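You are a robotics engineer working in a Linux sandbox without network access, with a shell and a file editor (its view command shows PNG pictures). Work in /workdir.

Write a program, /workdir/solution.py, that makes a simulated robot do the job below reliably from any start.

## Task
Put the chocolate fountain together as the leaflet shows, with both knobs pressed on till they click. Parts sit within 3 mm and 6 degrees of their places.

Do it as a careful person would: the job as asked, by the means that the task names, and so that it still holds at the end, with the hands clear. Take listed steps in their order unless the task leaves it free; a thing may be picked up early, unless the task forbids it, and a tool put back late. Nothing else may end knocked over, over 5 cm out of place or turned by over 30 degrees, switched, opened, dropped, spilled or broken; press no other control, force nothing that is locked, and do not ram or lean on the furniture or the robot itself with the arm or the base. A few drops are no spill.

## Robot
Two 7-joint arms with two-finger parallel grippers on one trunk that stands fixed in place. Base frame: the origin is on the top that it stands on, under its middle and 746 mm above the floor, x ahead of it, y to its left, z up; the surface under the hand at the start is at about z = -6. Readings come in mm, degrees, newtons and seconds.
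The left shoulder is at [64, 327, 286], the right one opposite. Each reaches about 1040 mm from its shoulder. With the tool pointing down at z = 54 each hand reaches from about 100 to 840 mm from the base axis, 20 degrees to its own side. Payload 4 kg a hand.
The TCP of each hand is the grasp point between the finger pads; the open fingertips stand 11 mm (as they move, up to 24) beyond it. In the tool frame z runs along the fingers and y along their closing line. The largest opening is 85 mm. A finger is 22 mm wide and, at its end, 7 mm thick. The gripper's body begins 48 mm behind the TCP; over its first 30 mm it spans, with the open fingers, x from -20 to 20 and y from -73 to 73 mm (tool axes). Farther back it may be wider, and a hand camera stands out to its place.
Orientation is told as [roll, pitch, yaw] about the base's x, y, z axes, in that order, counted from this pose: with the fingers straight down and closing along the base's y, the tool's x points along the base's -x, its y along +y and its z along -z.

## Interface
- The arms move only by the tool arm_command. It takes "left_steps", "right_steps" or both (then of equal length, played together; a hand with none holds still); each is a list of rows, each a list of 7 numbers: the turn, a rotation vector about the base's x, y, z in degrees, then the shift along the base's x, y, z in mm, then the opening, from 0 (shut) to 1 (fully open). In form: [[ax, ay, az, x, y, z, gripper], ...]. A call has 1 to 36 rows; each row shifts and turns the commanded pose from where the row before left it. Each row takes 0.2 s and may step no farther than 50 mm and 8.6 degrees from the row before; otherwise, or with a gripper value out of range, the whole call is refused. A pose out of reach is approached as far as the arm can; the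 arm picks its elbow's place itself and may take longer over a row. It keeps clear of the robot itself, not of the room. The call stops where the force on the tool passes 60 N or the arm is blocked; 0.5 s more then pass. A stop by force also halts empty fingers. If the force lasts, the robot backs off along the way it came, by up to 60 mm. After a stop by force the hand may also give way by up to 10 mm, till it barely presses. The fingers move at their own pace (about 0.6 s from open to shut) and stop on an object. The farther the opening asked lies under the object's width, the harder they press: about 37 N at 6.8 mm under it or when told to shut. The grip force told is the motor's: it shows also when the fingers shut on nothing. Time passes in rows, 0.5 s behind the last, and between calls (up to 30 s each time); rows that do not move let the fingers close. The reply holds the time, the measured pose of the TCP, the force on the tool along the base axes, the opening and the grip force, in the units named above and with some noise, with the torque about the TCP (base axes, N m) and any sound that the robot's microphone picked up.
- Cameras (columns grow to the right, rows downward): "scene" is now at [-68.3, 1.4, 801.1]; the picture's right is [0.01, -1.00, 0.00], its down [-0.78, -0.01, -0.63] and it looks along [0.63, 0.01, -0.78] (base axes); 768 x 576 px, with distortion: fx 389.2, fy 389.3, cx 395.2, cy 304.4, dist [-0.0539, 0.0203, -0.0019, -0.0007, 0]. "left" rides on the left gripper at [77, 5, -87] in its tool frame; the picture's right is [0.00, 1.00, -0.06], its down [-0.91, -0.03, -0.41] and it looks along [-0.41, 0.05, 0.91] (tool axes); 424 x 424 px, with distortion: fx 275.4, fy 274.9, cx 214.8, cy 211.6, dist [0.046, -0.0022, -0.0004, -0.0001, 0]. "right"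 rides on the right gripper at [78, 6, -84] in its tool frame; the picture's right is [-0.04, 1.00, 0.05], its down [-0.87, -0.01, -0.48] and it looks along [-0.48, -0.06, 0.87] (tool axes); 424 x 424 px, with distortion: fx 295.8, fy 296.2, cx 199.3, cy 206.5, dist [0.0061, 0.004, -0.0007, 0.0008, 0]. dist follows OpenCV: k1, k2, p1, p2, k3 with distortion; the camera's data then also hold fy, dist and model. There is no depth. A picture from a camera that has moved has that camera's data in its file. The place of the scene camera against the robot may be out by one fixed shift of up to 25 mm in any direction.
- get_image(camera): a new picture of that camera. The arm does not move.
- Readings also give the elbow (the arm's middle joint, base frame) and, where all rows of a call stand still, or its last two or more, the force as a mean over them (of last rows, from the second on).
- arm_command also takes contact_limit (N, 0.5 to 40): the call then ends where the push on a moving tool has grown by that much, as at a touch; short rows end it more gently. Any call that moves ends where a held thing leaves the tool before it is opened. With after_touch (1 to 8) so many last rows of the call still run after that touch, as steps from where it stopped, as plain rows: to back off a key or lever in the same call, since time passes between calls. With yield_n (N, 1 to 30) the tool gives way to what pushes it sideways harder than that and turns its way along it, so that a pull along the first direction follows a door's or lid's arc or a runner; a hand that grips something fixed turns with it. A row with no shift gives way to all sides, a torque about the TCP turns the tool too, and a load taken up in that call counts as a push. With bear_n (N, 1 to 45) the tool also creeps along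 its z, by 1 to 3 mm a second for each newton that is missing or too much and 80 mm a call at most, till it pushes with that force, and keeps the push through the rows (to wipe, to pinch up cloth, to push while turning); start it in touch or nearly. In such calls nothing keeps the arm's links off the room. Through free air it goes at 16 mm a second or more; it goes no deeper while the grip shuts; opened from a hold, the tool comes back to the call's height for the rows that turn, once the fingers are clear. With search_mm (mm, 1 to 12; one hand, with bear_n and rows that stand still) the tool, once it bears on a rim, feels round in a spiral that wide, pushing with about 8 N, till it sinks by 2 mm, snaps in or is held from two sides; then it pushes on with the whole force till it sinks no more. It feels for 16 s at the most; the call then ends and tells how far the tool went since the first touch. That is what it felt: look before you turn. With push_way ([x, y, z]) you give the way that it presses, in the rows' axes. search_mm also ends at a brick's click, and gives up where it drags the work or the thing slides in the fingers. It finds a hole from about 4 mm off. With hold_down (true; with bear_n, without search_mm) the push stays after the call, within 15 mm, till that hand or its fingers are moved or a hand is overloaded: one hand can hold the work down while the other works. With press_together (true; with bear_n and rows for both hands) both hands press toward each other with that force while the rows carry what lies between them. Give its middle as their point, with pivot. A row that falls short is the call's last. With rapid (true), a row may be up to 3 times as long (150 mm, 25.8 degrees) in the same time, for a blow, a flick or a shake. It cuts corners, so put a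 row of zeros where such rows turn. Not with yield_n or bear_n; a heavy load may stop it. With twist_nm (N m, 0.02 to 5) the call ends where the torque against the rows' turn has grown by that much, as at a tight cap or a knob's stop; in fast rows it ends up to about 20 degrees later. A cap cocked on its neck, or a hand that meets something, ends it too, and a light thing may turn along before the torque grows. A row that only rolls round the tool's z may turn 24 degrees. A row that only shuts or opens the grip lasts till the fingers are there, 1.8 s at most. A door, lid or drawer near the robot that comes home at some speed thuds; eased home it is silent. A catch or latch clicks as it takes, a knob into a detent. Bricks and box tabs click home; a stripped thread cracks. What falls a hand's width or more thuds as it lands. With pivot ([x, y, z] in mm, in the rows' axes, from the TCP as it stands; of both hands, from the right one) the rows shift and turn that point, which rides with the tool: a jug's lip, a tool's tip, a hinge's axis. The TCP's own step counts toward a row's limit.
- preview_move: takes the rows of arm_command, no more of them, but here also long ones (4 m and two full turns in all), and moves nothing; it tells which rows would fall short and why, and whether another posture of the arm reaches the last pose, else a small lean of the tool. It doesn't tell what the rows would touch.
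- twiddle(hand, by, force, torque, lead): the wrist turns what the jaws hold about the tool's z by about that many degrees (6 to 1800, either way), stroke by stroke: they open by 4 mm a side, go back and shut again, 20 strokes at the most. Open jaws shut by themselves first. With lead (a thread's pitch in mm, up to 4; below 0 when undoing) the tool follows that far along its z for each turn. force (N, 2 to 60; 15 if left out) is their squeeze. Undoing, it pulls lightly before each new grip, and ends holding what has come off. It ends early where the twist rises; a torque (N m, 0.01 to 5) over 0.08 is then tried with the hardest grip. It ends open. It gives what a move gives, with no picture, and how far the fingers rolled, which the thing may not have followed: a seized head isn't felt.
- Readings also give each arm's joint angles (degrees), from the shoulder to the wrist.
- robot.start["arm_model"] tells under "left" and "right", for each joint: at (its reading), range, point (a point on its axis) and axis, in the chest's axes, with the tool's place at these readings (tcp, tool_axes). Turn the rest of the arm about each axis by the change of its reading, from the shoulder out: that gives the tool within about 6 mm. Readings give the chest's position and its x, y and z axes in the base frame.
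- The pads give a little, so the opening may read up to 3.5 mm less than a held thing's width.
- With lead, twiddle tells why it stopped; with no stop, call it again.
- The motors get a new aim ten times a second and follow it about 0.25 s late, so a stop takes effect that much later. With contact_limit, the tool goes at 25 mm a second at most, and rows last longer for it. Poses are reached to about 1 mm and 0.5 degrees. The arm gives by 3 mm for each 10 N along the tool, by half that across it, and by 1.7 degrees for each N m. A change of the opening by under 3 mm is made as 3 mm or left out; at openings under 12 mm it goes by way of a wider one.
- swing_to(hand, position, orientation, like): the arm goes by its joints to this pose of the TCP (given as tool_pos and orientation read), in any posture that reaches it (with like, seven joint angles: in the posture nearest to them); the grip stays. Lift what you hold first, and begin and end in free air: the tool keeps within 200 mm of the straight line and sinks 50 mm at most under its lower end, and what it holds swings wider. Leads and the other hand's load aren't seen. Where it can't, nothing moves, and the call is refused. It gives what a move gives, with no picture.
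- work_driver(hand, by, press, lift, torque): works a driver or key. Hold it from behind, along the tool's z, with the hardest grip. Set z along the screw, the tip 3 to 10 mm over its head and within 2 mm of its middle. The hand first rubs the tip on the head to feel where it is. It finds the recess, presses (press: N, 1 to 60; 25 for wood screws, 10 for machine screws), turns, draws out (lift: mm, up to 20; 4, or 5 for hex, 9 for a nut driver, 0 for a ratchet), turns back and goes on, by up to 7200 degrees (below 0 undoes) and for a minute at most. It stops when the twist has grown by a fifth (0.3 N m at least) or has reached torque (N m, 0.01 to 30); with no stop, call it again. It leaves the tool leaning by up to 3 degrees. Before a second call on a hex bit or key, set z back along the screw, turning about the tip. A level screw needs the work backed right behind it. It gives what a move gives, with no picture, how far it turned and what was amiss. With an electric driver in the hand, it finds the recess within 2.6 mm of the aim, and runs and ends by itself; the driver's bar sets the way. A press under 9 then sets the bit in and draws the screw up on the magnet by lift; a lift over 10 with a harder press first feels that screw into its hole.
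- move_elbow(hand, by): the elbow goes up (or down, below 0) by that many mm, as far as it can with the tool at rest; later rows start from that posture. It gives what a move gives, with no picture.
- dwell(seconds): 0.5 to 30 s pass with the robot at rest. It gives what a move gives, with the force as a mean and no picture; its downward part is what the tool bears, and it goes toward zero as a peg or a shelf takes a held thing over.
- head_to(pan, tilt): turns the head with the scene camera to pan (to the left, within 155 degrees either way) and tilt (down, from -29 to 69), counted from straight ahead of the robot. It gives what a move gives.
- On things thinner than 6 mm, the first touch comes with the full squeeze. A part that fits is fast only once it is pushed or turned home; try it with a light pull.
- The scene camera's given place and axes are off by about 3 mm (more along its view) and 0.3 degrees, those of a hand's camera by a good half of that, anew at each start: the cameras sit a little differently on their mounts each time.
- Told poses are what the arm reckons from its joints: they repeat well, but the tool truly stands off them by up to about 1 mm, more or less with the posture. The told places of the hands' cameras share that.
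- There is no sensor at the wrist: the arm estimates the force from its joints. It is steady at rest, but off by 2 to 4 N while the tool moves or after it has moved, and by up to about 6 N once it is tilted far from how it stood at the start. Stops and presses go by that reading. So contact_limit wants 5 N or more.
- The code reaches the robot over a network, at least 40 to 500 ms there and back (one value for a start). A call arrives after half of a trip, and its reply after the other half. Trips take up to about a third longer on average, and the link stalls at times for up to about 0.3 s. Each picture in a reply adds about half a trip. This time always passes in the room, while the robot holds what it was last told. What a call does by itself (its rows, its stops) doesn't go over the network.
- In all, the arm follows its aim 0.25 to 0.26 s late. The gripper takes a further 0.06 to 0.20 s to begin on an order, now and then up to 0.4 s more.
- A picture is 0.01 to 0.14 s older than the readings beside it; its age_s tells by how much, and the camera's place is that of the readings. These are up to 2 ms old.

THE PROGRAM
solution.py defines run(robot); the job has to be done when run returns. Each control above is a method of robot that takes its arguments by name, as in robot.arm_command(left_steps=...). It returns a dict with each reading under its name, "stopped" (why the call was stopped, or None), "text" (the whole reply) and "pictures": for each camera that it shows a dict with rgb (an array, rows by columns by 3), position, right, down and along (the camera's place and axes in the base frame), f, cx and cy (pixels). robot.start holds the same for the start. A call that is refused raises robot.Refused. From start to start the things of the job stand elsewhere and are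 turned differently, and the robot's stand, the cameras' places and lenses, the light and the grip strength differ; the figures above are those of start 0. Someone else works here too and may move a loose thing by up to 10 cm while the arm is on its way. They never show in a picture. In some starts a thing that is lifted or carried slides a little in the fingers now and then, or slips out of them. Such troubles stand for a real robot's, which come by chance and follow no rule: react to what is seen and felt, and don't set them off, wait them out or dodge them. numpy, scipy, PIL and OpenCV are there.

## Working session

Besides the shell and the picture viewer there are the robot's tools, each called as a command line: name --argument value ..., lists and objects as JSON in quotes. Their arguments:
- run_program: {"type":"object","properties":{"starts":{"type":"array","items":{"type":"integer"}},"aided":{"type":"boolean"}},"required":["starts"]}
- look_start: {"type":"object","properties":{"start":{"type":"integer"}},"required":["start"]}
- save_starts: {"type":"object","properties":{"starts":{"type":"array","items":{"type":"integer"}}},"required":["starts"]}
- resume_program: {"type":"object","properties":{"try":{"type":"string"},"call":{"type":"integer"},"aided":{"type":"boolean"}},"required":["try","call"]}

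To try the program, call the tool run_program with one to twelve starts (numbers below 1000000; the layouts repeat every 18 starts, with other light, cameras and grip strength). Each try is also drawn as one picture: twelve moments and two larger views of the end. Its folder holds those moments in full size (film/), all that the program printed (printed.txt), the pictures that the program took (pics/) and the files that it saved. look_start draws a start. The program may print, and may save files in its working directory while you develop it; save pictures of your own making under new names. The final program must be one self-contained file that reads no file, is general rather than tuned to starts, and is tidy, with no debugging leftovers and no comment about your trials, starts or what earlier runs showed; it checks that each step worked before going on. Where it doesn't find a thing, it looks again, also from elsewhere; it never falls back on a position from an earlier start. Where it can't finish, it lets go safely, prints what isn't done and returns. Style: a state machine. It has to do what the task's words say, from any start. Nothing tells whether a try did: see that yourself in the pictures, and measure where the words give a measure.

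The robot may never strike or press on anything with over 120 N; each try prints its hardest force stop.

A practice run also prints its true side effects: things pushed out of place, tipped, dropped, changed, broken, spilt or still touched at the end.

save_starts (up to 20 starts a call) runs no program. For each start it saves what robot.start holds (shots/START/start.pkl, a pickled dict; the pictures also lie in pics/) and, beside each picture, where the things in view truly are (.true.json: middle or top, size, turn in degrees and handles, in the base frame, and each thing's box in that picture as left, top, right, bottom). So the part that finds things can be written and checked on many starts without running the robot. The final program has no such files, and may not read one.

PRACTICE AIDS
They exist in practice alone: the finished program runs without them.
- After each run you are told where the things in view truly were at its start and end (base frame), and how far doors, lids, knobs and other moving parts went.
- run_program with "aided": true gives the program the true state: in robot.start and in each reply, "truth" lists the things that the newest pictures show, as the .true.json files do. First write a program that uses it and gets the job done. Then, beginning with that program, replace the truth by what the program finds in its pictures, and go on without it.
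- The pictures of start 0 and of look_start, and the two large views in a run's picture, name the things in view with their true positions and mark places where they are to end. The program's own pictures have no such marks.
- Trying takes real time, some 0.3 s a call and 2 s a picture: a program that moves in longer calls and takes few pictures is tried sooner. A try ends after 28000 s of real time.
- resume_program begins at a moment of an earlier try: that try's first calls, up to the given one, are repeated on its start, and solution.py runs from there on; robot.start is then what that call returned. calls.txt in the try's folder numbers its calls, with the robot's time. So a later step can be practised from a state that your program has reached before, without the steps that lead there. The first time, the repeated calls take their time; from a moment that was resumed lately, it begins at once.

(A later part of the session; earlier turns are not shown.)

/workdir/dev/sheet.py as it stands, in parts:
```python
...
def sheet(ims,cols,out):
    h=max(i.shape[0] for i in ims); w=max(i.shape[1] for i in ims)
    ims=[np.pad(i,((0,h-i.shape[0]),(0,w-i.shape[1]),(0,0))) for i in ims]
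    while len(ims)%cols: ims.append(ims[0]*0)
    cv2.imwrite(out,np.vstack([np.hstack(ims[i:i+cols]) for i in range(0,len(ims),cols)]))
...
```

```bash
cd /workdir; cat src/h_job.py
```

```text
# ------------------------------------------------------------------- the job

PATIENCE = 10
NUDGES = [np.zeros(3), np.zeros(3), *(1.4 * heading(a) for a in (0, 180, 90, 270))]
PRESSES = (14, 19, 24, 29, 34, 39, 45, 45)


class Job:
    """The state machine: each state is a method that returns the next one."""

    def __init__(self, robot):
        self.link = Link(robot)
        self.arms = [Arm(self.link, name) for name in ("left", "right")]
        self.bench = Bench()
        self.rng = np.random.default_rng(0)
        self.todo = list(STEPS)
        self.arm, self.watchers = self.arms[0], []
        self.part = self.plan = self.target = self.place = None
        self.unseen = [Body(Block((200, -900, -50), (1200, 900, 290)), Pose())]
        self.scene_view = self.last_seen = self.trouble = None
        self.shift, self.grip_width, self.snags = np.zeros(3), 0.0, []
        self.setbacks = self.searches = self.carries = self.blocks = 0

    def run(self):
        state = self.overview
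        while state:
            try:
                state = state()
            except (Setback, ValueError) as setback:
                self.trouble, self.setbacks = setback, self.setbacks + 1
                state = [self.recover, self.let_go, self.report][np.clip(self.setbacks - PATIENCE - 3, 0, 2)]

    # --- helpers

    @property
    def step(self):
        return self.todo[0]

    @property
    def seat(self):
        _, seat, rims, top = self.step
        top, *rims = (np.array([top, *rims]) - seat[2]) * self.bench.scale
        return Target(Pose(self.bench.at(seat)), top + HOVER, rims)

    @property
    def clicked(self):
        return bool(self.link.sounds) and self.link.sounds[-1] != "pop"

    @property
    def width(self):
        return self.plan.pick.width

    def lift(self, part):
        """How far a part must go straight up to be free."""
        offset = part.pose.p - self.seat.pose.p
        return max(LIFT, self.seat.rise - offset[2]) if norm(offset[:2]) < 25 else LIFT

    def other(self, arm):
        return self.arms[arm is self.arms[0]]

    def obstacles(self, arm):
        other = self.other(arm)
        known = self.bench.things() + self.bench.ground() if self.bench.fountain else []
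        return [MAST, *other.bodies(other.joints), *self.unseen, *known]

    def scene(self, arm, part):
        """What the hand must keep away from at a part, and what its fingers may come close to."""
        bench, other = self.bench, self.other(arm)
        loose = [body for body in bench.loose() if body is not part]
        return ([MAST, *other.bodies(other.rest), *self.snags, *bench.leaflet, *loose],
                bench.ground() + bench.base() + bench.tower())

    def targets(self, part, direct=True):
        """Where a part may go: its seat, else a free spot on the board, to be taken anew there.

        If it cannot be stood up there, it is laid on its side or aslant so that it tips upright, else upside down.
        """
        bench, shape = self.bench, part.shape
        if direct:
            yield self.seat
        spots = bench.on_board(grid((-60, 101), (-340, 361), 20))
        room = gaps(as_balls(spots + 20 * UP, shape.radius + 15)[:, None], bench.things(part) + self.snags)
        spots = spots[peaks((room + self.rng.uniform(0, 15, len(room))) * (room > 0), spots, 4, 80)]
        for tilt, step in ((0, 360), (90 if shape.can_lie else 55, 45), (180, 360)):
            for axes, middles in zip(*bench.resting(shape, spots, [tilt], step)):
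                yield from (Target(centred(shape, middle, axes).pose, LIFT, []) for middle in middles)

    def travel(self, arm, goal):
        if not arm.travel(goal, self.obstacles(arm)):
            raise Setback(f"there is no clear way for the {arm.name} arm")

    def park(self, arm):
        """Takes an arm to its rest; if there is no way, the other one first."""
        if not arm.resting and not arm.travel(arm.rest, self.obstacles(arm)):
            self.travel(self.other(arm), self.other(arm).rest)
            self.travel(arm, arm.rest)

    def picture(self, name):
        picture = self.link.call("get_image", camera=name)["pictures"][name]
        blockers = [body for arm in self.arms
                    for body in (arm.hand_bodies(arm.pose) if arm.name == name else arm.bodies(arm.joints))]
        return View(picture, name, self.bench.mounts, blockers)

    def aim_camera(self, arm, points, earlier, distances, tilts, extra=()):
        """Brings the arm's camera to where it adds most to earlier views of the points; tells whether it could."""
        obstacles, hiders = [*self.obstacles(arm), *extra], [*self.bench.things(), *extra]
        free = (posture for posture in vantages(arm, points, earlier, distances, tilts, hiders, self.rng)
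                if gaps(arm.balls(posture[None]), obstacles)[0] > 18)
        return any(arm.travel(posture, obstacles, ROOMS[:1]) for posture in itertools.islice(free, 4))

    def look_at(self, arm, points, views, distances):
        """A list with one new view of the points by the arm's camera; empty if the arm can get none."""
        self.arm = arm
        earlier = [(view.shows(points, self.bench.things()), unit(view.camera.p - points)) for view in views]
        return [self.picture(arm.name)] if self.aim_camera(arm, points, earlier, distances, (-15, 65)) else []

    def look_at_fountain(self, part):
        """Views by the working and the watching hand, each laid on the fountain so that its camera's errors cancel."""
        views = [self.picture(arm.name) for arm in (self.arm, *self.watchers)]
        if self.bench.follow_base(views, [part]):
            raise Setback("the fountain's base has been moved")
        views[0].shift = self.shift
        for view, spread in zip(views, [(0.5, 0.5, 0.3), (1.5, 1.5, 1)]):
            self.bench.register(view, self.seat.pose.p, [part], spread)
        self.shift = views[0].shift
        log("shifts", *[view.shift for view in views], angle_between(views[0].camera.p - part.middle, views[-1].camera.p - part.middle), quiet=True)
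        return views

    def look_at_part(self):
        """Measures the chosen part anew from where the hand is; gives the pose in which to grip it."""
        part, pick = self.part, self.plan.pick
        self.bench.relocate(part, [self.picture(self.arm.name)])
        if not part.pose:
            raise Setback(f"the {part.kind} is not where it was")
        if angle_between(part.pose.axis, pick.pose.axis) > 25:
            raise Setback(f"the {part.kind} lies another way round")
        return Pose(part.pose.p, turn_onto(pick.pose.axis, part.pose.axis) @ pick.pose.R) @ self.plan.grip

    def tool_over_target(self, height):
        """The tool's pose that holds the part squarely at a height over its target."""
        held, target = self.arm.held.pose, self.target.pose
        foot = target.p - self.shift + NUDGES[self.blocks] + UP * height
        return Pose(foot, turn_onto(held.axis, target.axis) @ held.R) @ self.arm.load.pose.inverse()

    def height_over_target(self):
        return (self.arm.held.pose.p + self.shift - self.target.pose.p)[2]

    def engaged(self):
        """Whether the part is so far down that it may be let go."""
        return self.height_over_target() < min(self.target.rims, default=30) - 3.5

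    # --- states

    def overview(self):
        """Clears the head camera's view, and finds the fountain's base and the leaflet roughly."""
        bench = self.bench
        for arm in self.arms:
            if arm.pose.p[2] < 365:
                arm.glide(arm.pose.moved(UP * (370 - arm.pose.p[2])))
        for arm in self.arms:
            self.park(arm)
        bench.mounts["scene"] = Pose()
        for pan, tilt in np.roll([(0, 52), (-15, 48), (15, 48), (0, 40)], -self.setbacks, axis=0).tolist():
            self.link.call("head_to", pan=pan, tilt=tilt)
            view = self.picture("scene")
            found = find_fountain([view], grid((300, 850), (-350, 350), 5, 8), range(-90, 90, 3))
            leaflet = found and find_leaflet(view, found[0], found[0].p[2] - 14)
            if leaflet:
                bench.fountain, bench.board, bench.scale = found[0], *found
                bench.leaflet, self.scene_view = leaflet, view
                self.unseen = [Body(Block((-220, -500, -50), (270, 520, 170)), bench.fountain)]
                return self.survey
        raise Setback("the fountain's base and its leaflet are not in sight")

    def survey(self):
        """Looks at the base and the board with both hands, measures them, and finds the parts."""
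        bench, scene = self.bench, self.scene_view
        base = bench.at([*circle((0, 0, 90), 95)[::3], *DISCS, (0, 0, 92)]) + UP
        board = bench.at(grid((-200, 250), (-440, 470), 40, 15))
        close, wide = [], []
        for arm in self.arms:
            own = []
            for distances in ((300, 340), (230, 280), (230, 280)):
                own += self.look_at(arm, base, own, distances)
            close += own
            half = board[arm.side * bench.fountain.local(board)[:, 1] > -40]
            for _ in range(4):
                wide += self.look_at(arm, half, close + wide, (310, 420))
            self.park(arm)
        rough, yaw = bench.fountain, round(bearing(bench.fountain.R[:, 0]))
        places = np.concatenate([grid((-40, 40), (-40, 40), 3, z) + rough.p * [1, 1, 0] for z in (-8, 0, 8, 16, 24)])
        found = find_fountain(close[::2], places, range(yaw - 8, yaw + 9))
        if not found:
            raise Setback("the hands' cameras do not show the fountain's base")
        bench.fountain, bench.board, bench.scale = found[0], *found
        bench.mounts["scene"] = Pose((bench.fountain.p - rough.p) @ scene.told.R)
        views = [scene, *close, *wide]
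        bench.calibrate(views, (9, 6, 4.5, 3, 2.25, 1.5))
        bench.leaflet = find_leaflet(scene, bench.fountain, bench.at(BOARD[0])[2]) or bench.leaflet
        bench.learn_tints(views)
        bench.parts = [Part(kind, shape) for kind, shape in part_shapes(bench.scale).items()
                       for step in STEPS if step.kind == kind]
        bench.take_stock(views, bench.at(grid((-240, 280), (-500, 520), 3.5)))
        bench.calibrate(views, (2.25, 1.5, 1.5))
        self.unseen, self.searches = [], 1
        return self.choose

    def choose(self):
        """Counts a step as done once its part sits; else picks the part, the hand and the grip for it."""
        if not self.todo:
            return self.finish
        if self.clicked and "knob" in self.step.kind:
            return self.advance
        bench = self.bench
        ready = [part for part in bench.loose() if part.kind == self.step.kind]
        for part in ready:
            if sits(part, self.seat):
                self.part = part
                return self.press if "knob" in part.kind else self.advance
        if self.setbacks >= PATIENCE:
            return self.finish
        if bench.lost() and self.searches < (2 if ready else 5):
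            return self.search
        if not ready:
            self.trouble = f"the {self.step.kind} is nowhere to be seen, or cannot be taken"
            return self.finish
        for target in self.targets(ready[0]):
            plans = [plan_move(arm, part, self.lift(part), target, bench.scale, self.scene(arm, part))
                     for arm in self.arms for part in ready]
            self.plan = min(filter(None, plans), key=lambda plan: plan.cost, default=None)
            if self.plan:
                self.arm, self.part, self.last_seen = self.plan.arm, self.plan.part, self.plan.part.middle
                return self.reach
        self.snags, self.last_seen, ready[0].pose = [], ready[0].middle, None
        raise Setback(f"there is no way to take the {self.step.kind}")

    def search(self):
        """Looks again for the lost parts: first where one was last, then all over the table."""
        bench, seat = self.bench, self.seat
        tallest = max(2 * part.shape.reach if part.kind == "auger" else 70 for part in bench.lost())
        self.unseen = [Body(Block((*TABLE[0], -50), (*TABLE[1], tallest)), bench.board)]
        if self.searches == 0 and self.last_seen is not None:
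            arms, looks = [self.arm], 3
            points, places = (self.last_seen + grid((-150, 151), (-150, 151), step) for step in (25, 3))
        else:
            arms, looks = self.arms, 6
            points, places = (bench.on_board(grid(*zip(*TABLE), step)) for step in (45, 3.5))
        self.searches += 1
        feet = [MAST, *(arm.bodies(arm.rest)[0] for arm in self.arms)]
        points, places = (spots[gaps(as_balls(spots * [1, 1, 0])[:, None], feet) > 10] for spots in (points, places))
        points[:, 2] = bench.floor(points) + 15
        views = []
        for arm in arms:
            self.park(self.other(arm))
            if norm((points - seat.pose.p)[:, :2]).min() < 40:
                for _ in range(2):
                    views += self.look_at(arm, np.array(circle(seat.pose.p + 20 * UP, 35)), views, (220, 280))
            for _ in range(looks):
                views += self.look_at(arm, points, views, (280, 380))
            self.park(arm)
        bench.follow_base(views, [])
        bench.take_stock([self.picture("scene"), *views], places, self.seat, self.step.kind)
        self.unseen = []
        return self.choose

    def reach(self):
        """Brings the open hand before the part."""
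        self.park(self.other(self.arm))
        self.travel(self.arm, self.plan.pick.postures[0])
        return self.grasp

    def grasp(self):
        """Closes in on the part, looking at it on the way, grips it and lifts it."""
        arm, part, width = self.arm, self.part, self.width
        tool = self.look_at_part()
        arm.set_opening(width + SLACK)
        for distance in (35, 0):
            if not arm.glide(tool.moved(-distance * tool.axis), 20, touch=7):
                self.snags += [Body(pad, arm.pose.moved(3 * tool.axis)) for pad in finger_blocks(arm.width)[:2]]
                part.pose = None
                raise Setback(f"the hand met something on its way to the {part.kind}")
            tool = self.look_at_part()
        if part.kind == "seal ring":
            arm.glide(tool.moved(-(1 + 0.5 * min(self.setbacks, 3)) * part.pose.axis), 10)
            arm.set_opening(width - RING_SQUEEZE, 8)
            arm.least_width = 0.0
        else:
            arm.glide(tool, 10)
            arm.set_opening(width - SQUEEZE)
            arm.least_width = width - 0.8 * SQUEEZE
        log("grasp", width, arm.width, arm.reading("finger_force"))
        lifted, pose, part.pose = tool.moved(UP * self.lift(part)), part.pose, None
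        if not arm.least_width < arm.width < width + 3:
            raise Setback(f"the fingers have not closed on the {part.kind}")
        arm.load = Body(part.shape, (tool if part.kind == "seal ring" else arm.pose).inverse() @ pose)
        self.searches, self.carries, self.snags, self.grip_width = 0, 0, [], arm.width
        self.link.sounds.clear()
        arm.glide(lifted, 25, touch=15)
        return self.carry

    def carry(self):
        """Takes the part over its seat, or over a free spot if it cannot be seated with this grip."""
        arm, part = self.arm, self.part
        self.park(self.other(arm))
        self.carries, self.blocks, self.shift, self.watchers = self.carries + 1, 0, np.zeros(3), []
        direct = self.carries <= 3 and self.setbacks < PATIENCE and arm.width > self.grip_width - 2
        for self.target in self.targets(part, direct):
            self.place = nearest_passage(arm, passages(arm, self.target.pose, arm.load.pose.inverse(),
                                                       lambda _: self.target.rise * UP, backward, self.width,
                                                       self.scene(arm, part)))
            if self.place:
                log("carry", self.target.pose.p, self.place.cost)
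                self.travel(arm, self.place.postures[0])
                return self.watch if self.target.rims else self.align
        raise Setback(f"there is no way to set the {part.kind} down")

    def watch(self):
        """Brings the idle hand to where it sees the held part and its target from another side."""
        arm, idle, shape, (pose, rise, _) = self.arm, self.other(self.arm), self.part.shape, self.target
        skin = shape.skin(12)
        points = np.concatenate([arm.held.pose(skin), pose(skin)])
        work = [body for joints in self.place.postures[[0, 2, 3]] for body in arm.bodies(joints)]
        self.unseen = [Body(shape.filled, pose.moved(UP * height)) for height in np.linspace(0, rise, 5)]
        own = [(True, unit((arm.pose @ arm.camera).p - arm.held.middle))] * 2
        if any(self.aim_camera(idle, points, own, distances, (15, 88), work) for distances in ((220, 290), (290, 400))):
            self.watchers = [idle]
        self.unseen = []
        return self.align

    def align(self):
        """Measures how the part sits in the fingers, and where it is against the fountain."""
        arm, kind = self.arm, self.part.kind
        views = self.look_at_fountain(arm.held)
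        tool = arm.pose.moved(self.shift)
        expected = Body(self.part.shape, tool @ arm.load.pose)
        if kind == "seal ring":
            seen = self.bench.locate_held_ring(views[0], expected, tool, arm.width)
            if not seen:
                arm.load = None
        else:
            seen = abs(arm.width - self.grip_width) < 2 and self.bench.locate_held(kind, views, expected, tool)
        if seen:
            arm.load.pose = tool.inverse() @ seen.pose
        elif self.target.rims or not arm.load:
            raise Setback(f"the {kind} does not show between the pads")
        return self.lower

    def lower(self):
        """Lowers the part to just above the next rim, or gently past it, or onto its seat."""
        arm, height, ring = self.arm, self.height_over_target(), self.part.kind == "seal ring"
        rim = max((rim for rim in self.target.rims if rim < height + 1), default=None)
        if rim is None:
            stages, then = [(3, 12), (1.5 if ring else -8, 4)], self.release
        elif height > rim + 9:
            stages, then = [(rim + 5, 25)], self.align
        elif ring and arm.opening < self.width - RING_SQUEEZE / 2:
            stages, then = [(rim + 1, 8)], self.ease
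        else:
            stages, then = [(rim - 4, 5)], self.lower
        for goal, speed in [(height, 15), *stages]:
            if not arm.glide(self.tool_over_target(goal), speed, touch=6):
                log("touch", self.height_over_target(), goal, arm.reading("contact_force"))
                return self.release if self.engaged() else self.feel if "knob" in self.part.kind else self.retry
        return then

    def feel(self):
        """Feels with the knob's hole for the shaft that it has come down on."""
        self.arm.hold(5, bear_n=8, search_mm=2.5, push_way=[0, 0, -1])
        self.arm.aim = self.arm.pose
        log("feel", self.height_over_target())
        return self.release if self.engaged() else self.retry

    def ease(self):
        """Lets the ring spring back far enough to pass over the boss."""
        self.arm.set_opening(self.width - RING_SQUEEZE / 2 + 0.5)
        return self.lower

    def retry(self):
        """Lifts a part that has caught on something, to aim it anew."""
        if self.blocks + 1 == len(NUDGES):
            raise Setback(f"the {self.part.kind} does not go down")
        self.blocks += 1
        self.arm.glide(self.arm.aim.moved(7 * UP), 15)
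        return self.align

    def release(self):
        """Opens the fingers, with the ring's at an even height, and draws the hand back."""
        arm, part = self.arm, self.part
        log("release", self.height_over_target(), arm.reading("contact_force"))
        part.pose, self.last_seen, arm.load = arm.held.pose, arm.held.middle, None
        if part.kind == "seal ring":
            widths = np.linspace(arm.opening, OPEN, 7)
            arm.rows([np.r_[0, 0, 0, -change * arm.aim.axis] for change in np.diff(tip_reach(widths))], widths[1:])
        else:
            arm.set_opening(self.width + SLACK, 1 if self.target.rims else 9)
        arm.glide(arm.aim.moved(backward(arm.aim)), 50)
        arm.set_opening(OPEN)
        if not self.target.rims:
            raise Setback(f"the {part.kind} had to be set aside")
        return self.verify

    def verify(self):
        """Sees whether the part has come to rest on its seat."""
        part = self.part
        released, part.pose = Body(part.shape, part.pose), None
        self.bench.locate_over(part, self.look_at_fountain(released), self.seat)
        if not (part.pose and sits(part, self.seat)):
            part.pose = None
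            raise Setback(f"the {part.kind} does not sit in its place")
        return self.choose

    def press(self):
        """Presses the knob with the shut fingertips, harder and harder till it clicks."""
        knob = self.part
        tips = Pose(UP * (knob.shape.height + tip_reach(0)), tool_axes(0, 0))
        for arm in (self.arm, self.other(self.arm)):
            ways = passages(arm, self.seat.pose, tips, backward, backward, 0, self.scene(arm, knob))
            way = nearest_passage(arm, ways)
            if way:
                break
        else:
            raise Setback(f"there is no way to press the {knob.kind}")
        self.arm, (above, _, touching, _) = arm, way.path
        self.park(self.other(arm))
        arm.set_opening(0)
        self.travel(arm, way.postures[0])
        if arm.glide(touching.moved(5 * UP), 25, touch=7) and not arm.glide(touching.moved(-5 * UP), 5, touch=6):
            for force in PRESSES:
                if not self.clicked:
                    arm.hold(7, bear_n=force)
                    log("press", force, arm.pose.p - touching.p, arm.reading("contact_force"))
        arm.glide(above, 50)
        arm.glide(Pose(arm.aim.p + above.p - arm.pose.p, above.R), 50)
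        arm.set_opening(OPEN)
        if not self.clicked:
            knob.pose = None
            raise Setback(f"the {knob.kind} has not clicked")
        return self.advance

    def advance(self):
        """Goes on to the leaflet's next step."""
        self.part.pose, self.part.seated = self.part.pose or self.seat.pose, True
        self.todo.pop(0)
        self.link.sounds.clear()
        self.setbacks, self.searches, self.last_seen = 0, 0, None
        for arm in self.arms:
            arm.shunned.clear()
        return self.choose

    def recover(self):
        """Gets the hand clear after a setback, and goes on from what is known."""
        arm = self.arm
        for either in self.arms:
            either.shunned.append(either.goal)
        if self.bench.parts:
            self.unseen = []
        if arm.load:
            arm.hold(1)
            if norm((arm.held.pose.p - self.seat.pose.p)[:2]) < 25:
                rise = self.seat.rise - (arm.held.pose.p - self.seat.pose.p)[2]
                if rise > 2 and not arm.glide(arm.aim.moved(rise * UP), 25, touch=15):
                    return self.release
            return self.carry
        if arm.loss is not None:
            self.last_seen, arm.loss = arm.loss, None
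        if self.plan and arm.opening < self.width:
            arm.set_opening(self.width + SLACK)
        hand = hand_balls(round(OPEN))
        poses = [arm.aim.moved(shift) for shift in (0, backward(arm.aim))]
        here, back = gaps(np.array([np.c_[pose(hand[:, :3]), hand[:, 3]] for pose in poses]), self.obstacles(arm))
        if back > min(here, 10):
            arm.glide(poses[1], 25, touch=15)
        arm.set_opening(OPEN)
        return self.choose if self.bench.parts else self.overview if self.setbacks < 4 else self.finish

    def let_go(self):
        """Gives up: sets what the hand still holds down right where it is."""
        arm = self.arm
        if arm.load:
            arm.load = None
            arm.glide(arm.aim.moved(UP * (self.bench.on_board(BOARD[0])[2] - arm.aim.p[2])), 20, touch=7)
            arm.set_opening(self.width + SLACK, 9)
            arm.glide(arm.aim.moved(backward(arm.aim)), 25, touch=15)
        return self.finish

    def finish(self):
        """Takes both hands away from the work."""
        for arm in self.arms:
            self.park(arm)
        return self.report

    def report(self):
        if self.todo:
            print(f"Not done: {', '.join(step.kind for step in self.todo)} ({self.trouble}).")
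        else:
            print("The fountain is put together, and both knobs have clicked.")


def run(robot):
    Job(robot).run()
```

View /workdir/runs/022_start113/film.png

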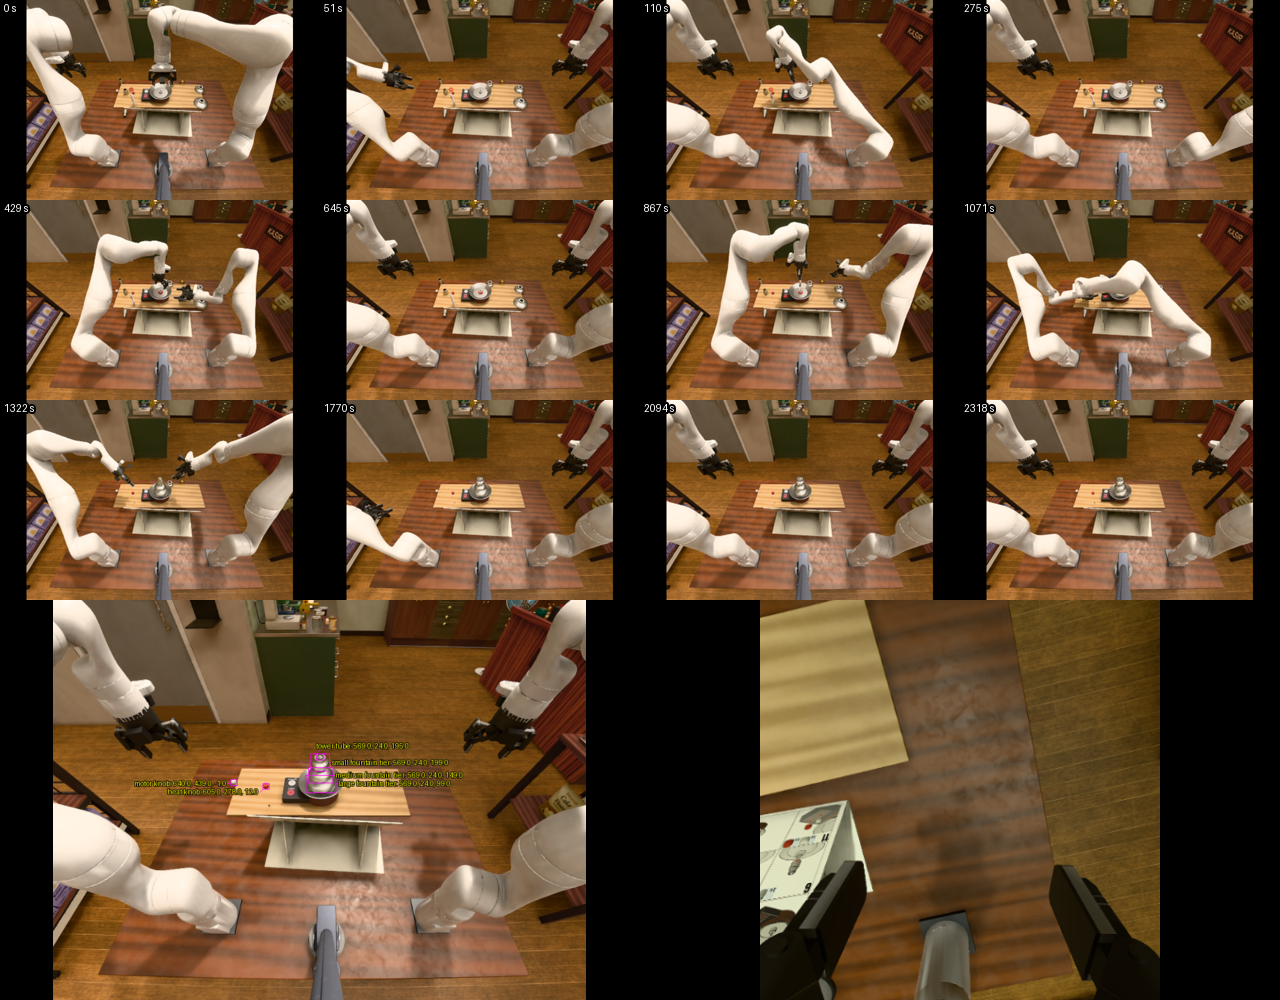

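```bash
cd /workdir; wc runs/022_start113/calls.txt; head -c 1500 runs/022_start113/calls.txt; echo; ls runs/022_start113/pics | grep png | tr '\n' ' '
```

```text
  858  3432 19044 runs/022_start113/calls.txt
1 1.3 s arm_command
2 2.5 s arm_command
3 10.5 s swing_to
4 18.0 s swing_to
5 19.3 s head_to
6 19.6 s get_image
7 26.0 s swing_to
8 26.3 s get_image
9 32.6 s swing_to
10 34.0 s swing_to
11 34.2 s get_image
12 36.1 s swing_to
13 38.8 s swing_to
14 41.3 s swing_to
15 42.5 s swing_to
16 42.8 s get_image
17 44.5 s swing_to
18 47.7 s swing_to
19 50.9 s swing_to
20 52.2 s swing_to
21 52.4 s get_image
22 54.3 s swing_to
23 60.9 s swing_to
24 61.1 s get_image
25 65.9 s swing_to
26 70.1 s swing_to
27 71.3 s swing_to
28 71.6 s get_image
29 73.4 s swing_to
30 79.1 s swing_to
31 84.9 s swing_to
32 85.2 s get_image
33 88.3 s swing_to
34 91.1 s swing_to
35 94.4 s swing_to
36 94.7 s get_image
37 102.6 s swing_to
38 103.7 s swing_to
39 104.0 s get_image
40 106.1 s swing_to
41 109.9 s swing_to
42 110.2 s get_image
43 114.5 s swing_to
44 118.0 s swing_to
45 120.0 s swing_to
46 120.2 s get_image
47 125.4 s swing_to
48 125.7 s get_image
49 134.0 s swing_to
50 135.5 s swing_to
51 135.8 s get_image
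52 139.5 s swing_to
53 139.8 s get_image
54 143.0 s swing_to
55 145.8 s swing_to
56 178.8 s swing_to
57 179.1 s get_image
58 183.3 s swing_to
59 183.6 s get_image
60 189.6 s swing_to
61 195.0 s swing_to
62 195.3 s get_image
63 199.1 s swing_to
64 202.4 s swing_to
65 202.7 s get_image
66 205.7 s swing_to
67 206.0 s get_image
68 208.7 s swing_to
69 211.3 s swing_to
70 214.5 s swing_to
71 216.3 s swing_to
72 216.6 s get_image
73 218.8 s swing_to
74 221.7 s swing_to
75 224.8 s swing_to
76 225.2 s get_image

000_left.png 000_right.png 000_scene.png 008_scene.png 011_left.png 015_left.png 021_left.png 028_left.png 032_left.png 038_left.png 044_left.png 049_right.png 053_right.png 057_right.png 062_right.png 065_right.png 069_right.png 071_right.png 077_left.png 079_left.png 083_left.png 087_left.png 089_left.png 095_left.png 099_left.png 103_left.png 108_right.png 111_right.png 118_right.png 125_right.png 132_right.png 135_right.png 140_right.png 144_right.png 149_scene.png 153_left.png 156_left.png 158_left.png 170_left.png 171_right.png 174_left.png 175_right.png 187_left.png 188_right.png 195_left.png 197_left.png 202_left.png 205_left.png 213_left.png 219_left.png 225_left.png 230_left.png 236_right.png 238_right.png 244_right.png 252_right.png 261_right.png 267_right.png 272_right.png 276_right.png 280_scene.png 282_left.png 285_left.png 289_left.png 293_left.png 296_left.png 304_right.png 309_right.png 311_right.png 316_right.png 324_right.png 330_right.png 335_right.png 339_right.png 341_scene.png 343_left.png 346_left.png 348_left.png 358_left.png 359_right.png 362_left.png 363_right.png 372_left.png 373_right.png 380_left.png 383_left.png 385_left.png 395_left.png 396_right.png 399_left.png 400_right.png 406_left.png 407_right.png 416_left.png 417_right.png 423_right.png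 426_right.png 429_right.png 440_right.png 441_left.png 444_right.png 445_left.png 455_right.png 456_left.png 466_left.png 469_left.png 471_left.png 482_left.png 483_right.png 486_left.png 487_right.png 492_left.png 493_right.png 502_left.png 503_right.png 510_right.png 513_right.png 515_right.png 522_right.png 523_left.png 526_right.png 527_left.png 536_right.png 537_left.png 543_left.png 546_left.png 548_left.png 561_left.png 562_right.png 565_left.png 566_right.png 571_left.png 572_right.png 581_left.png 582_right.png 588_right.png 591_right.png 593_right.png 603_right.png 604_left.png 607_right.png 608_left.png 617_right.png 618_left.png 625_right.png 628_right.png 630_right.png 639_right.png 642_right.png 644_right.png 646_right.png 648_right.png 651_scene.png 653_left.png 655_left.png 661_left.png 669_left.png 673_left.png 679_left.png 683_left.png 686_left.png 691_right.png 696_right.png 700_right.png 703_right.png 710_right.png 716_right.png 719_right.png 724_right.png 727_scene.png 730_left.png 732_left.png 734_left.png 738_left.png 741_left.png 747_left.png 754_left.png 761_left.png 766_right.png 769_right.png 772_right.png 774_right.png 778_right.png 782_right.png 786_right.png 792_right.png 796_scene.png 801_left.png 803_left.png 806_left.png 809_left.png 811_left.png 816_left.png 822_left.png 828_left.png 833_right.png 837_right.png 841_right.png 845_right.png 848_right.png 850_right.png 853_right.png 858_right.png 862_scene.png 864_left.png 866_left.png 869_left.png 875_left.png 879_left.png 883_left.png 886_left.png 888_left.png 893_right.png 898_right.png 902_right.png 906_right.png 908_right.png 911_right.png 915_right.png 919_right.png 921_scene.png 
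```

```bash
cd /workdir; cat dev/sheet.py; python3 - <<'E'
exec(open('/workdir/dev/sheet.py').read())
from PIL import Image
import numpy as np
d='runs/022_start113/pics/'
n=['625_right','628_right','630_right','639_right','642_right','644_right','646_right','648_right']
sheet([np.array(Image.open(d+x+'.png').convert('RGB')) for x in n],4,'/tmp/s1.png')
n=['077_left','079_left','153_left','156_left','158_left','170_left','171_right','174_left','175_right','187_left','188_right','195_left','282_left','343_left','346_left','348_left']
sheet([np.array(Image.open(d+x+'.png').convert('RGB')) for x in n],4,'/tmp/s2.png')
E
awk '$2>1290 && $2<1440' runs/022_start113/calls.txt
```

```text
import pickle,sys,cv2,numpy as np
def sheet(ims,cols,out):
    h=max(i.shape[0] for i in ims); w=max(i.shape[1] for i in ims)
    ims=[np.pad(i,((0,h-i.shape[0]),(0,w-i.shape[1]),(0,0))) for i in ims]
    while len(ims)%cols: ims.append(ims[0]*0)
    cv2.imwrite(out,np.vstack([np.hstack(ims[i:i+cols]) for i in range(0,len(ims),cols)]))
if __name__=='__main__':
    S=pickle.load(open(sys.argv[1]+'/shots.pkl','rb'))
    ims=[]
    for p in S:
        if len(sys.argv)>3 and p['name'] not in sys.argv[3:]: continue
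        im=p['rgb'][:,:,::-1].copy(); cv2.putText(im,p['name'],(5,15),0,.5,(0,255,0)); ims.append(im)
    sheet(ims,int(sys.argv[2]),'pics/a.png')
508 1290.2 s arm_command
509 1291.9 s arm_command
510 1292.2 s get_image
511 1292.6 s get_image
512 1294.3 s arm_command
513 1297.0 s arm_command
514 1298.0 s arm_command
515 1300.0 s arm_command
516 1300.3 s get_image
517 1300.7 s get_image
518 1302.5 s arm_command
519 1305.0 s arm_command
520 1306.0 s arm_command
521 1307.0 s arm_command
522 1309.7 s arm_command
523 1311.3 s arm_command
524 1313.7 s arm_command
525 1315.7 s arm_command
526 1316.0 s get_image
527 1316.5 s get_image
528 1321.7 s swing_to
529 1325.9 s swing_to
530 1333.2 s swing_to
531 1334.3 s swing_to
532 1334.6 s get_image
533 1336.4 s arm_command
534 1339.0 s arm_command
535 1339.3 s get_image
536 1342.1 s arm_command
537 1342.5 s get_image
538 1343.7 s arm_command
539 1345.3 s arm_command
540 1348.0 s arm_command
541 1349.5 s swing_to
542 1352.1 s swing_to
543 1354.1 s swing_to
544 1360.2 s swing_to
545 1363.3 s swing_to
546 1366.3 s swing_to
547 1366.5 s get_image
548 1367.0 s get_image
549 1368.8 s arm_command
550 1371.5 s arm_command
551 1371.8 s get_image
552 1372.3 s get_image
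553 1374.1 s arm_command
554 1376.9 s arm_command
555 1377.9 s arm_command
556 1380.4 s arm_command
557 1383.4 s arm_command
558 1385.0 s arm_command
559 1388.2 s arm_command
560 1389.8 s arm_command
561 1390.1 s get_image
562 1390.5 s get_image
563 1394.5 s swing_to
564 1397.6 s swing_to
565 1402.7 s swing_to
566 1404.0 s swing_to
567 1407.0 s swing_to
568 1407.3 s get_image
569 1409.9 s arm_command
570 1412.5 s arm_command
571 1412.8 s get_image
572 1415.5 s arm_command
573 1415.8 s get_image
574 1417.0 s arm_command
575 1419.1 s arm_command
576 1422.0 s arm_command
577 1424.0 s swing_to
578 1426.4 s arm_command
579 1430.0 s arm_command
580 1431.4 s arm_command
581 1433.7 s swing_to
582 1434.0 s get_image
583 1438.5 s swing_toTraceback (most recent call last):
  File "<stdin>", line 1, in <module>
  File "<string>", line 8, in <module>
IndexError: list index out of range
```

View /tmp/s1.png

```text
The path /tmp/s1.png does not exist. Please provide a valid path.
```

View /tmp/s2.png

```text
The path /tmp/s2.png does not exist. Please provide a valid path.
```

```bash
cd /workdir; cat > dev/pp.py <<'E'
import sys,cv2,glob
sys.path.insert(0,'/workdir/dev')
from sheet import sheet
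run,out,cols=sys.argv[1],sys.argv[2],int(sys.argv[3])
ims=[]
for x in sys.argv[4:]:
    f=glob.glob(f'/workdir/runs/{run}/pics/{int(x):03d}_*.png')[0]
    im=cv2.imread(f); cv2.putText(im,f.split('/')[-1][:-4],(5,15),0,.5,(0,255,0)); ims.append(im)
sheet(ims,cols,out)
E
python3 dev/pp.py 022_start113 /tmp/s1.png 4 625 628 630 639 642 644 646 648
python3 dev/pp.py 022_start113 /tmp/s2.png 4 77 79 153 156 158 170 171 174 175 187 188 195 282 343 346 348
```

```text
(no output)
```

View /tmp/s1.png

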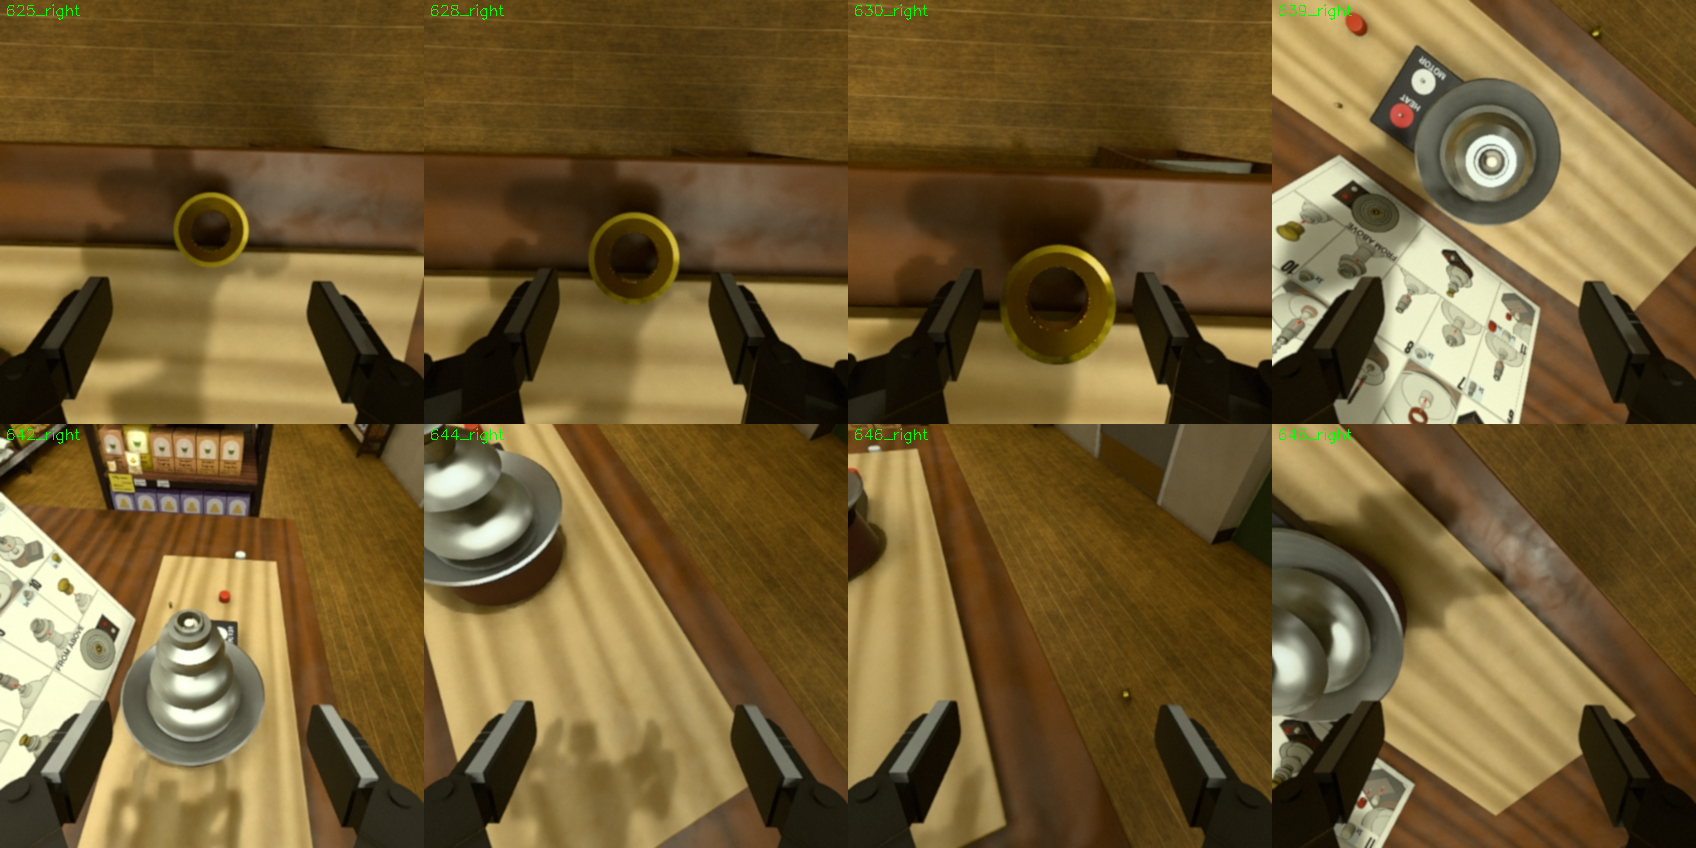

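View /tmp/s2.png

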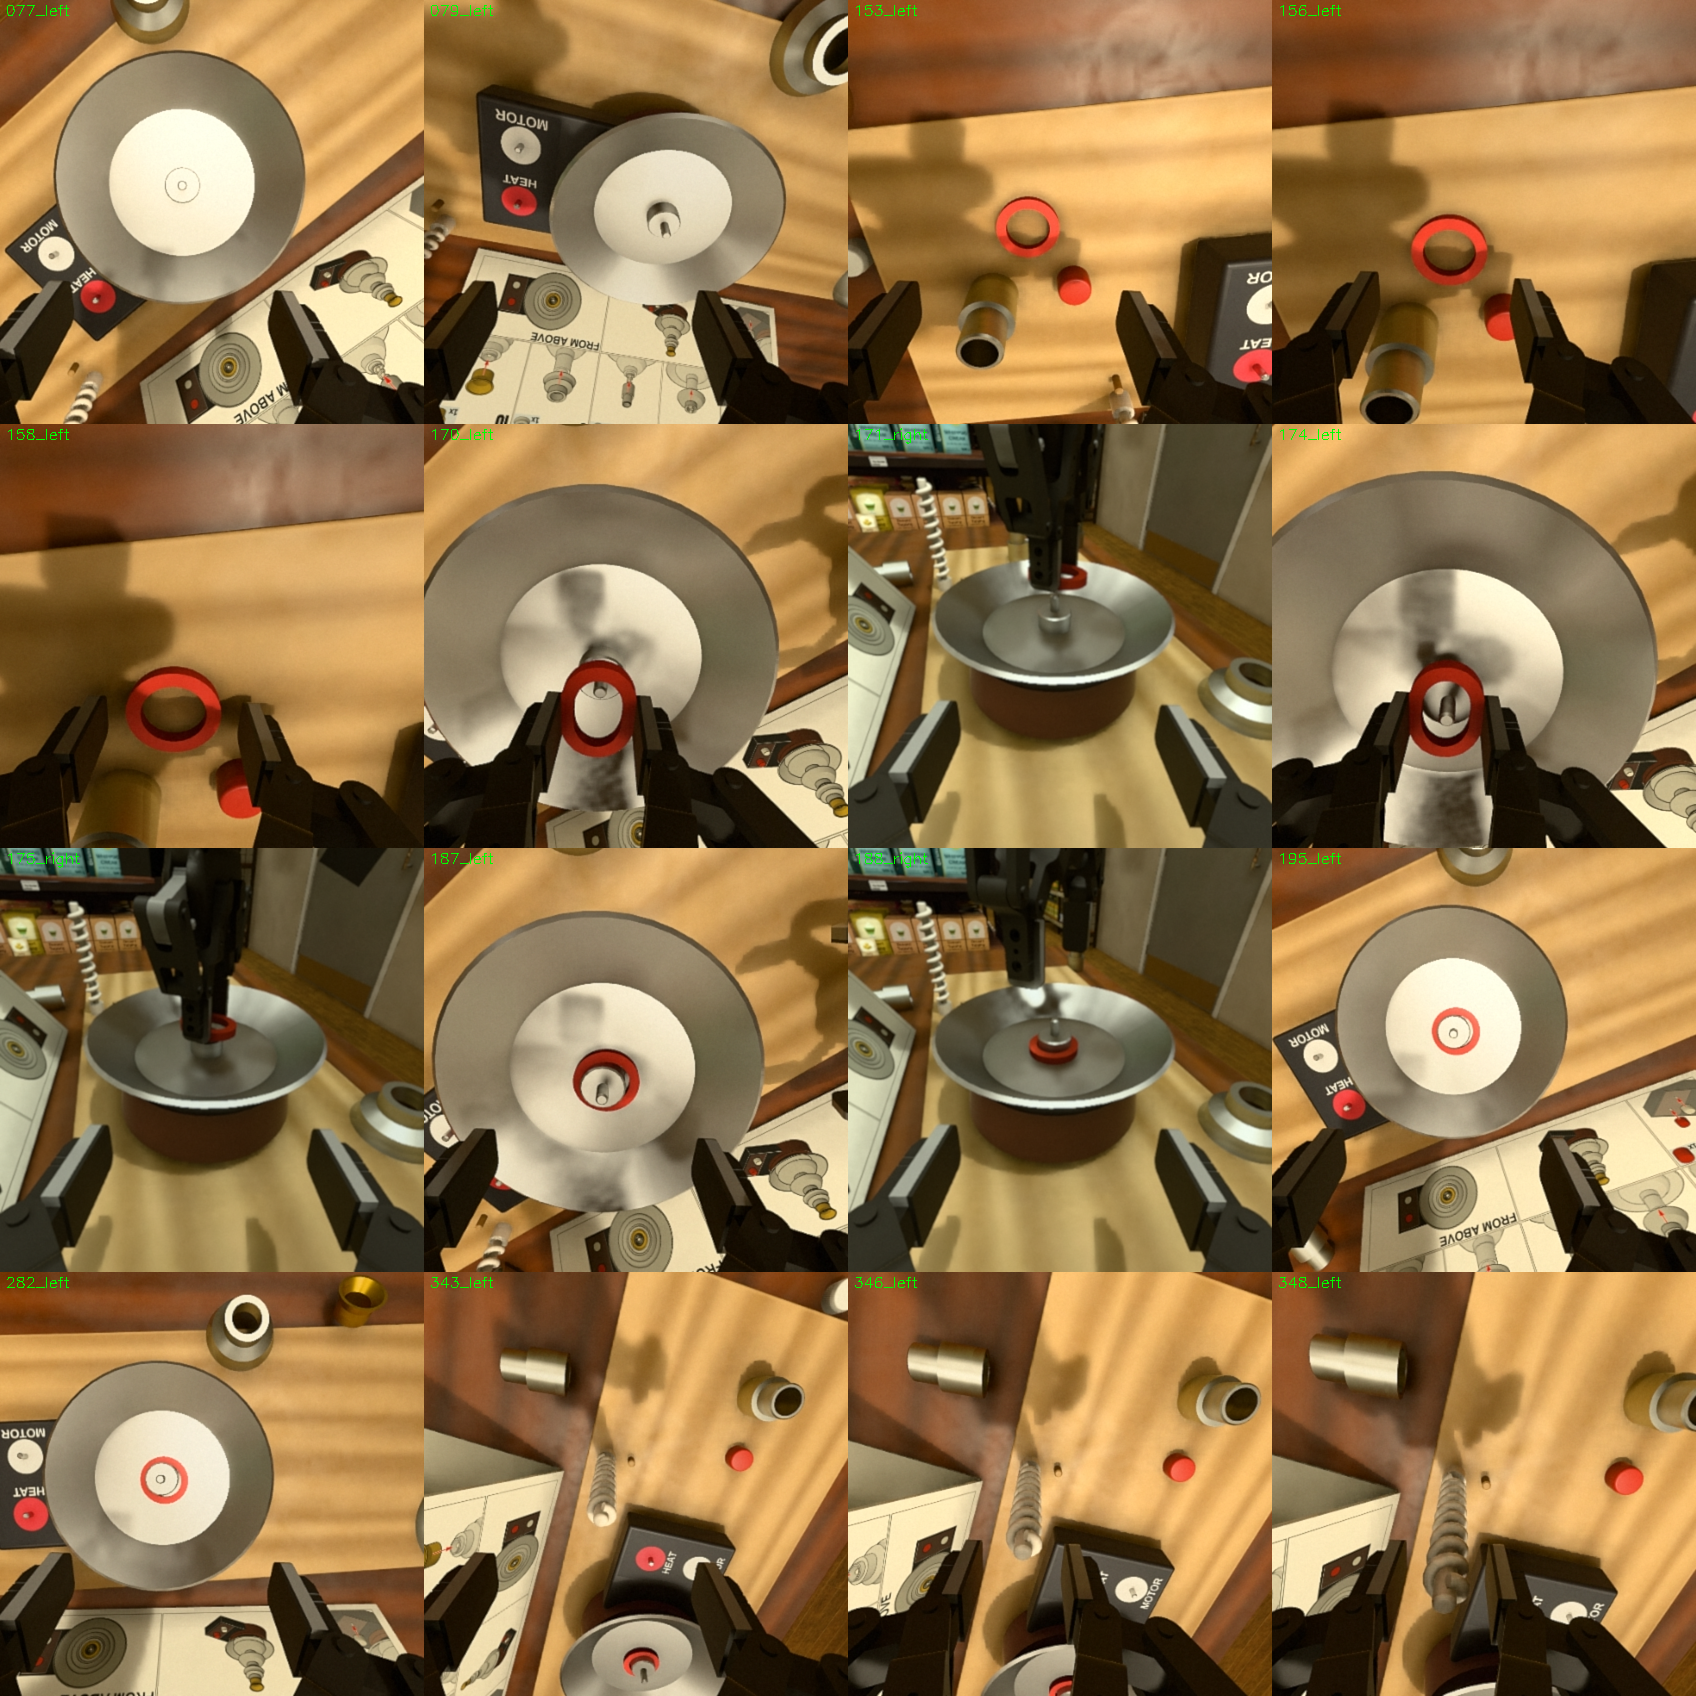

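```bash
cd /workdir; cp solution.py /workdir/final_021.py; cat > solution.py <<'E'
def run(robot):
    print(robot.start["text"])
    for c in ("scene","right"):
        r=robot.get_image(camera=c)
    print(r["text"])
E
```

```text
(no output)
```

resume_program --try "022_start113" --call 576

```text
start 113: the program ran to its end; ended at 1421 s after 2 calls; force stops 0; side effects: fountain crown is still touched; picture: runs/023_start113/film.png
truly, at the start (base frame, mm): seal ring middle [654.0, 307.0, 7.0]; auger middle [469.0, 243.0, 77.0], turned 115.0 degrees; tower tube middle [748.0, 423.0, 20.0], turned 144.0 degrees; large fountain tier middle [496.0, -326.0, 22.0], turned -44.0 degrees; tower tube middle [387.0, 309.0, 9.0], turned 96.0 degrees; medium fountain tier middle [655.0, -347.0, 22.0], turned 164.0 degrees; tower tube middle [599.0, 340.0, 33.0], turned -162.0 degrees; small fountain tier middle [718.0, -65.0, 22.0], turned 129.0 degrees; fountain crown middle [744.0, -191.0, 10.0], turned 150.0 degrees; heat knob middle [605.0, 278.0, 12.0], turned 175.0 degrees; motor knob middle [640.0, 439.0, -1.0], turned -142.0 degrees; chocolate fountain leaflet middle [315.0, 3.0, 128.0], turned 87.0 degrees; chocolate fountain base middle [569.0, 59.0, 47.0], turned 90.0 degrees; fountain work board middle [587.0, 33.0, 5.0], turned 90.0 degrees
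truly, at the end (base frame, mm): seal ring middle [569.0, 21.0, 63.0]; tower tube middle [568.0, 24.0, 95.0], turned 99.0 degrees; large fountain tier middle [569.0, 24.0, 99.0], turned 13.0 degrees; tower tube middle [568.0, 24.0, 195.0], turned -115.0 degrees; medium fountain tier middle [569.0, 24.0, 149.0], turned -146.0 degrees; tower tube middle [569.0, 24.0, 145.0], turned -174.0 degrees; small fountain tier middle [568.0, 23.0, 199.0], turned 139.0 degrees; fountain crown middle [744.0, -191.0, 55.0], turned 150.0 degrees; heat knob middle [605.0, 278.0, 12.0], turned 175.0 degrees; motor knob middle [640.0, 439.0, -1.0], turned -142.0 degrees; fountain work board middle [587.0, 33.0, 5.0], turned 90.0 degrees; chocolate fountain base middle [569.0, 59.0, 47.0], turned 90.0 degrees
clock: 1419.6
left_tool_pos: [399.7, 439.8, 389.6]
left_orientation: [-0.2, 9.9, -165.1]
left_contact_force: [2.9, -1.2, -1.8]
left_moment: [0.37, 0.41, 0.11]
left_gripper_width: 85.2
left_finger_force: 0.0
left_joint angles: [-21.3, -1.3, -2.7, 93.5, -0.5, 77.9, 3.7]
left_elbow: [49.0, 331.1, 706.0]
right_tool_pos: [751.3, -191.6, 78.3]
right_orientation: [-0.4, 7.9, 179.8]
right_contact_force: [-1.1, 0.3, -0.7]
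right_moment: [0.09, -0.2, -0.03]
right_gripper_width: 49.6
right_finger_force: 49.9
right_joint angles: [12.0, 60.8, 0.5, 49.0, 0.9, 62.4, -12.2]
right_elbow: [420.1, -259.0, 491.0]
right joints allow a turn about the tool's z of: [180.0, -210.0]
chest position: [-0.2, -0.0, 286.0]
chest axes: [[1.0, 0.0, 0.0], [0.0, 1.0, 0.0], [0.0, 0.0, 1.0]]
head pan, tilt: [0.1, 52.0]
taken
```

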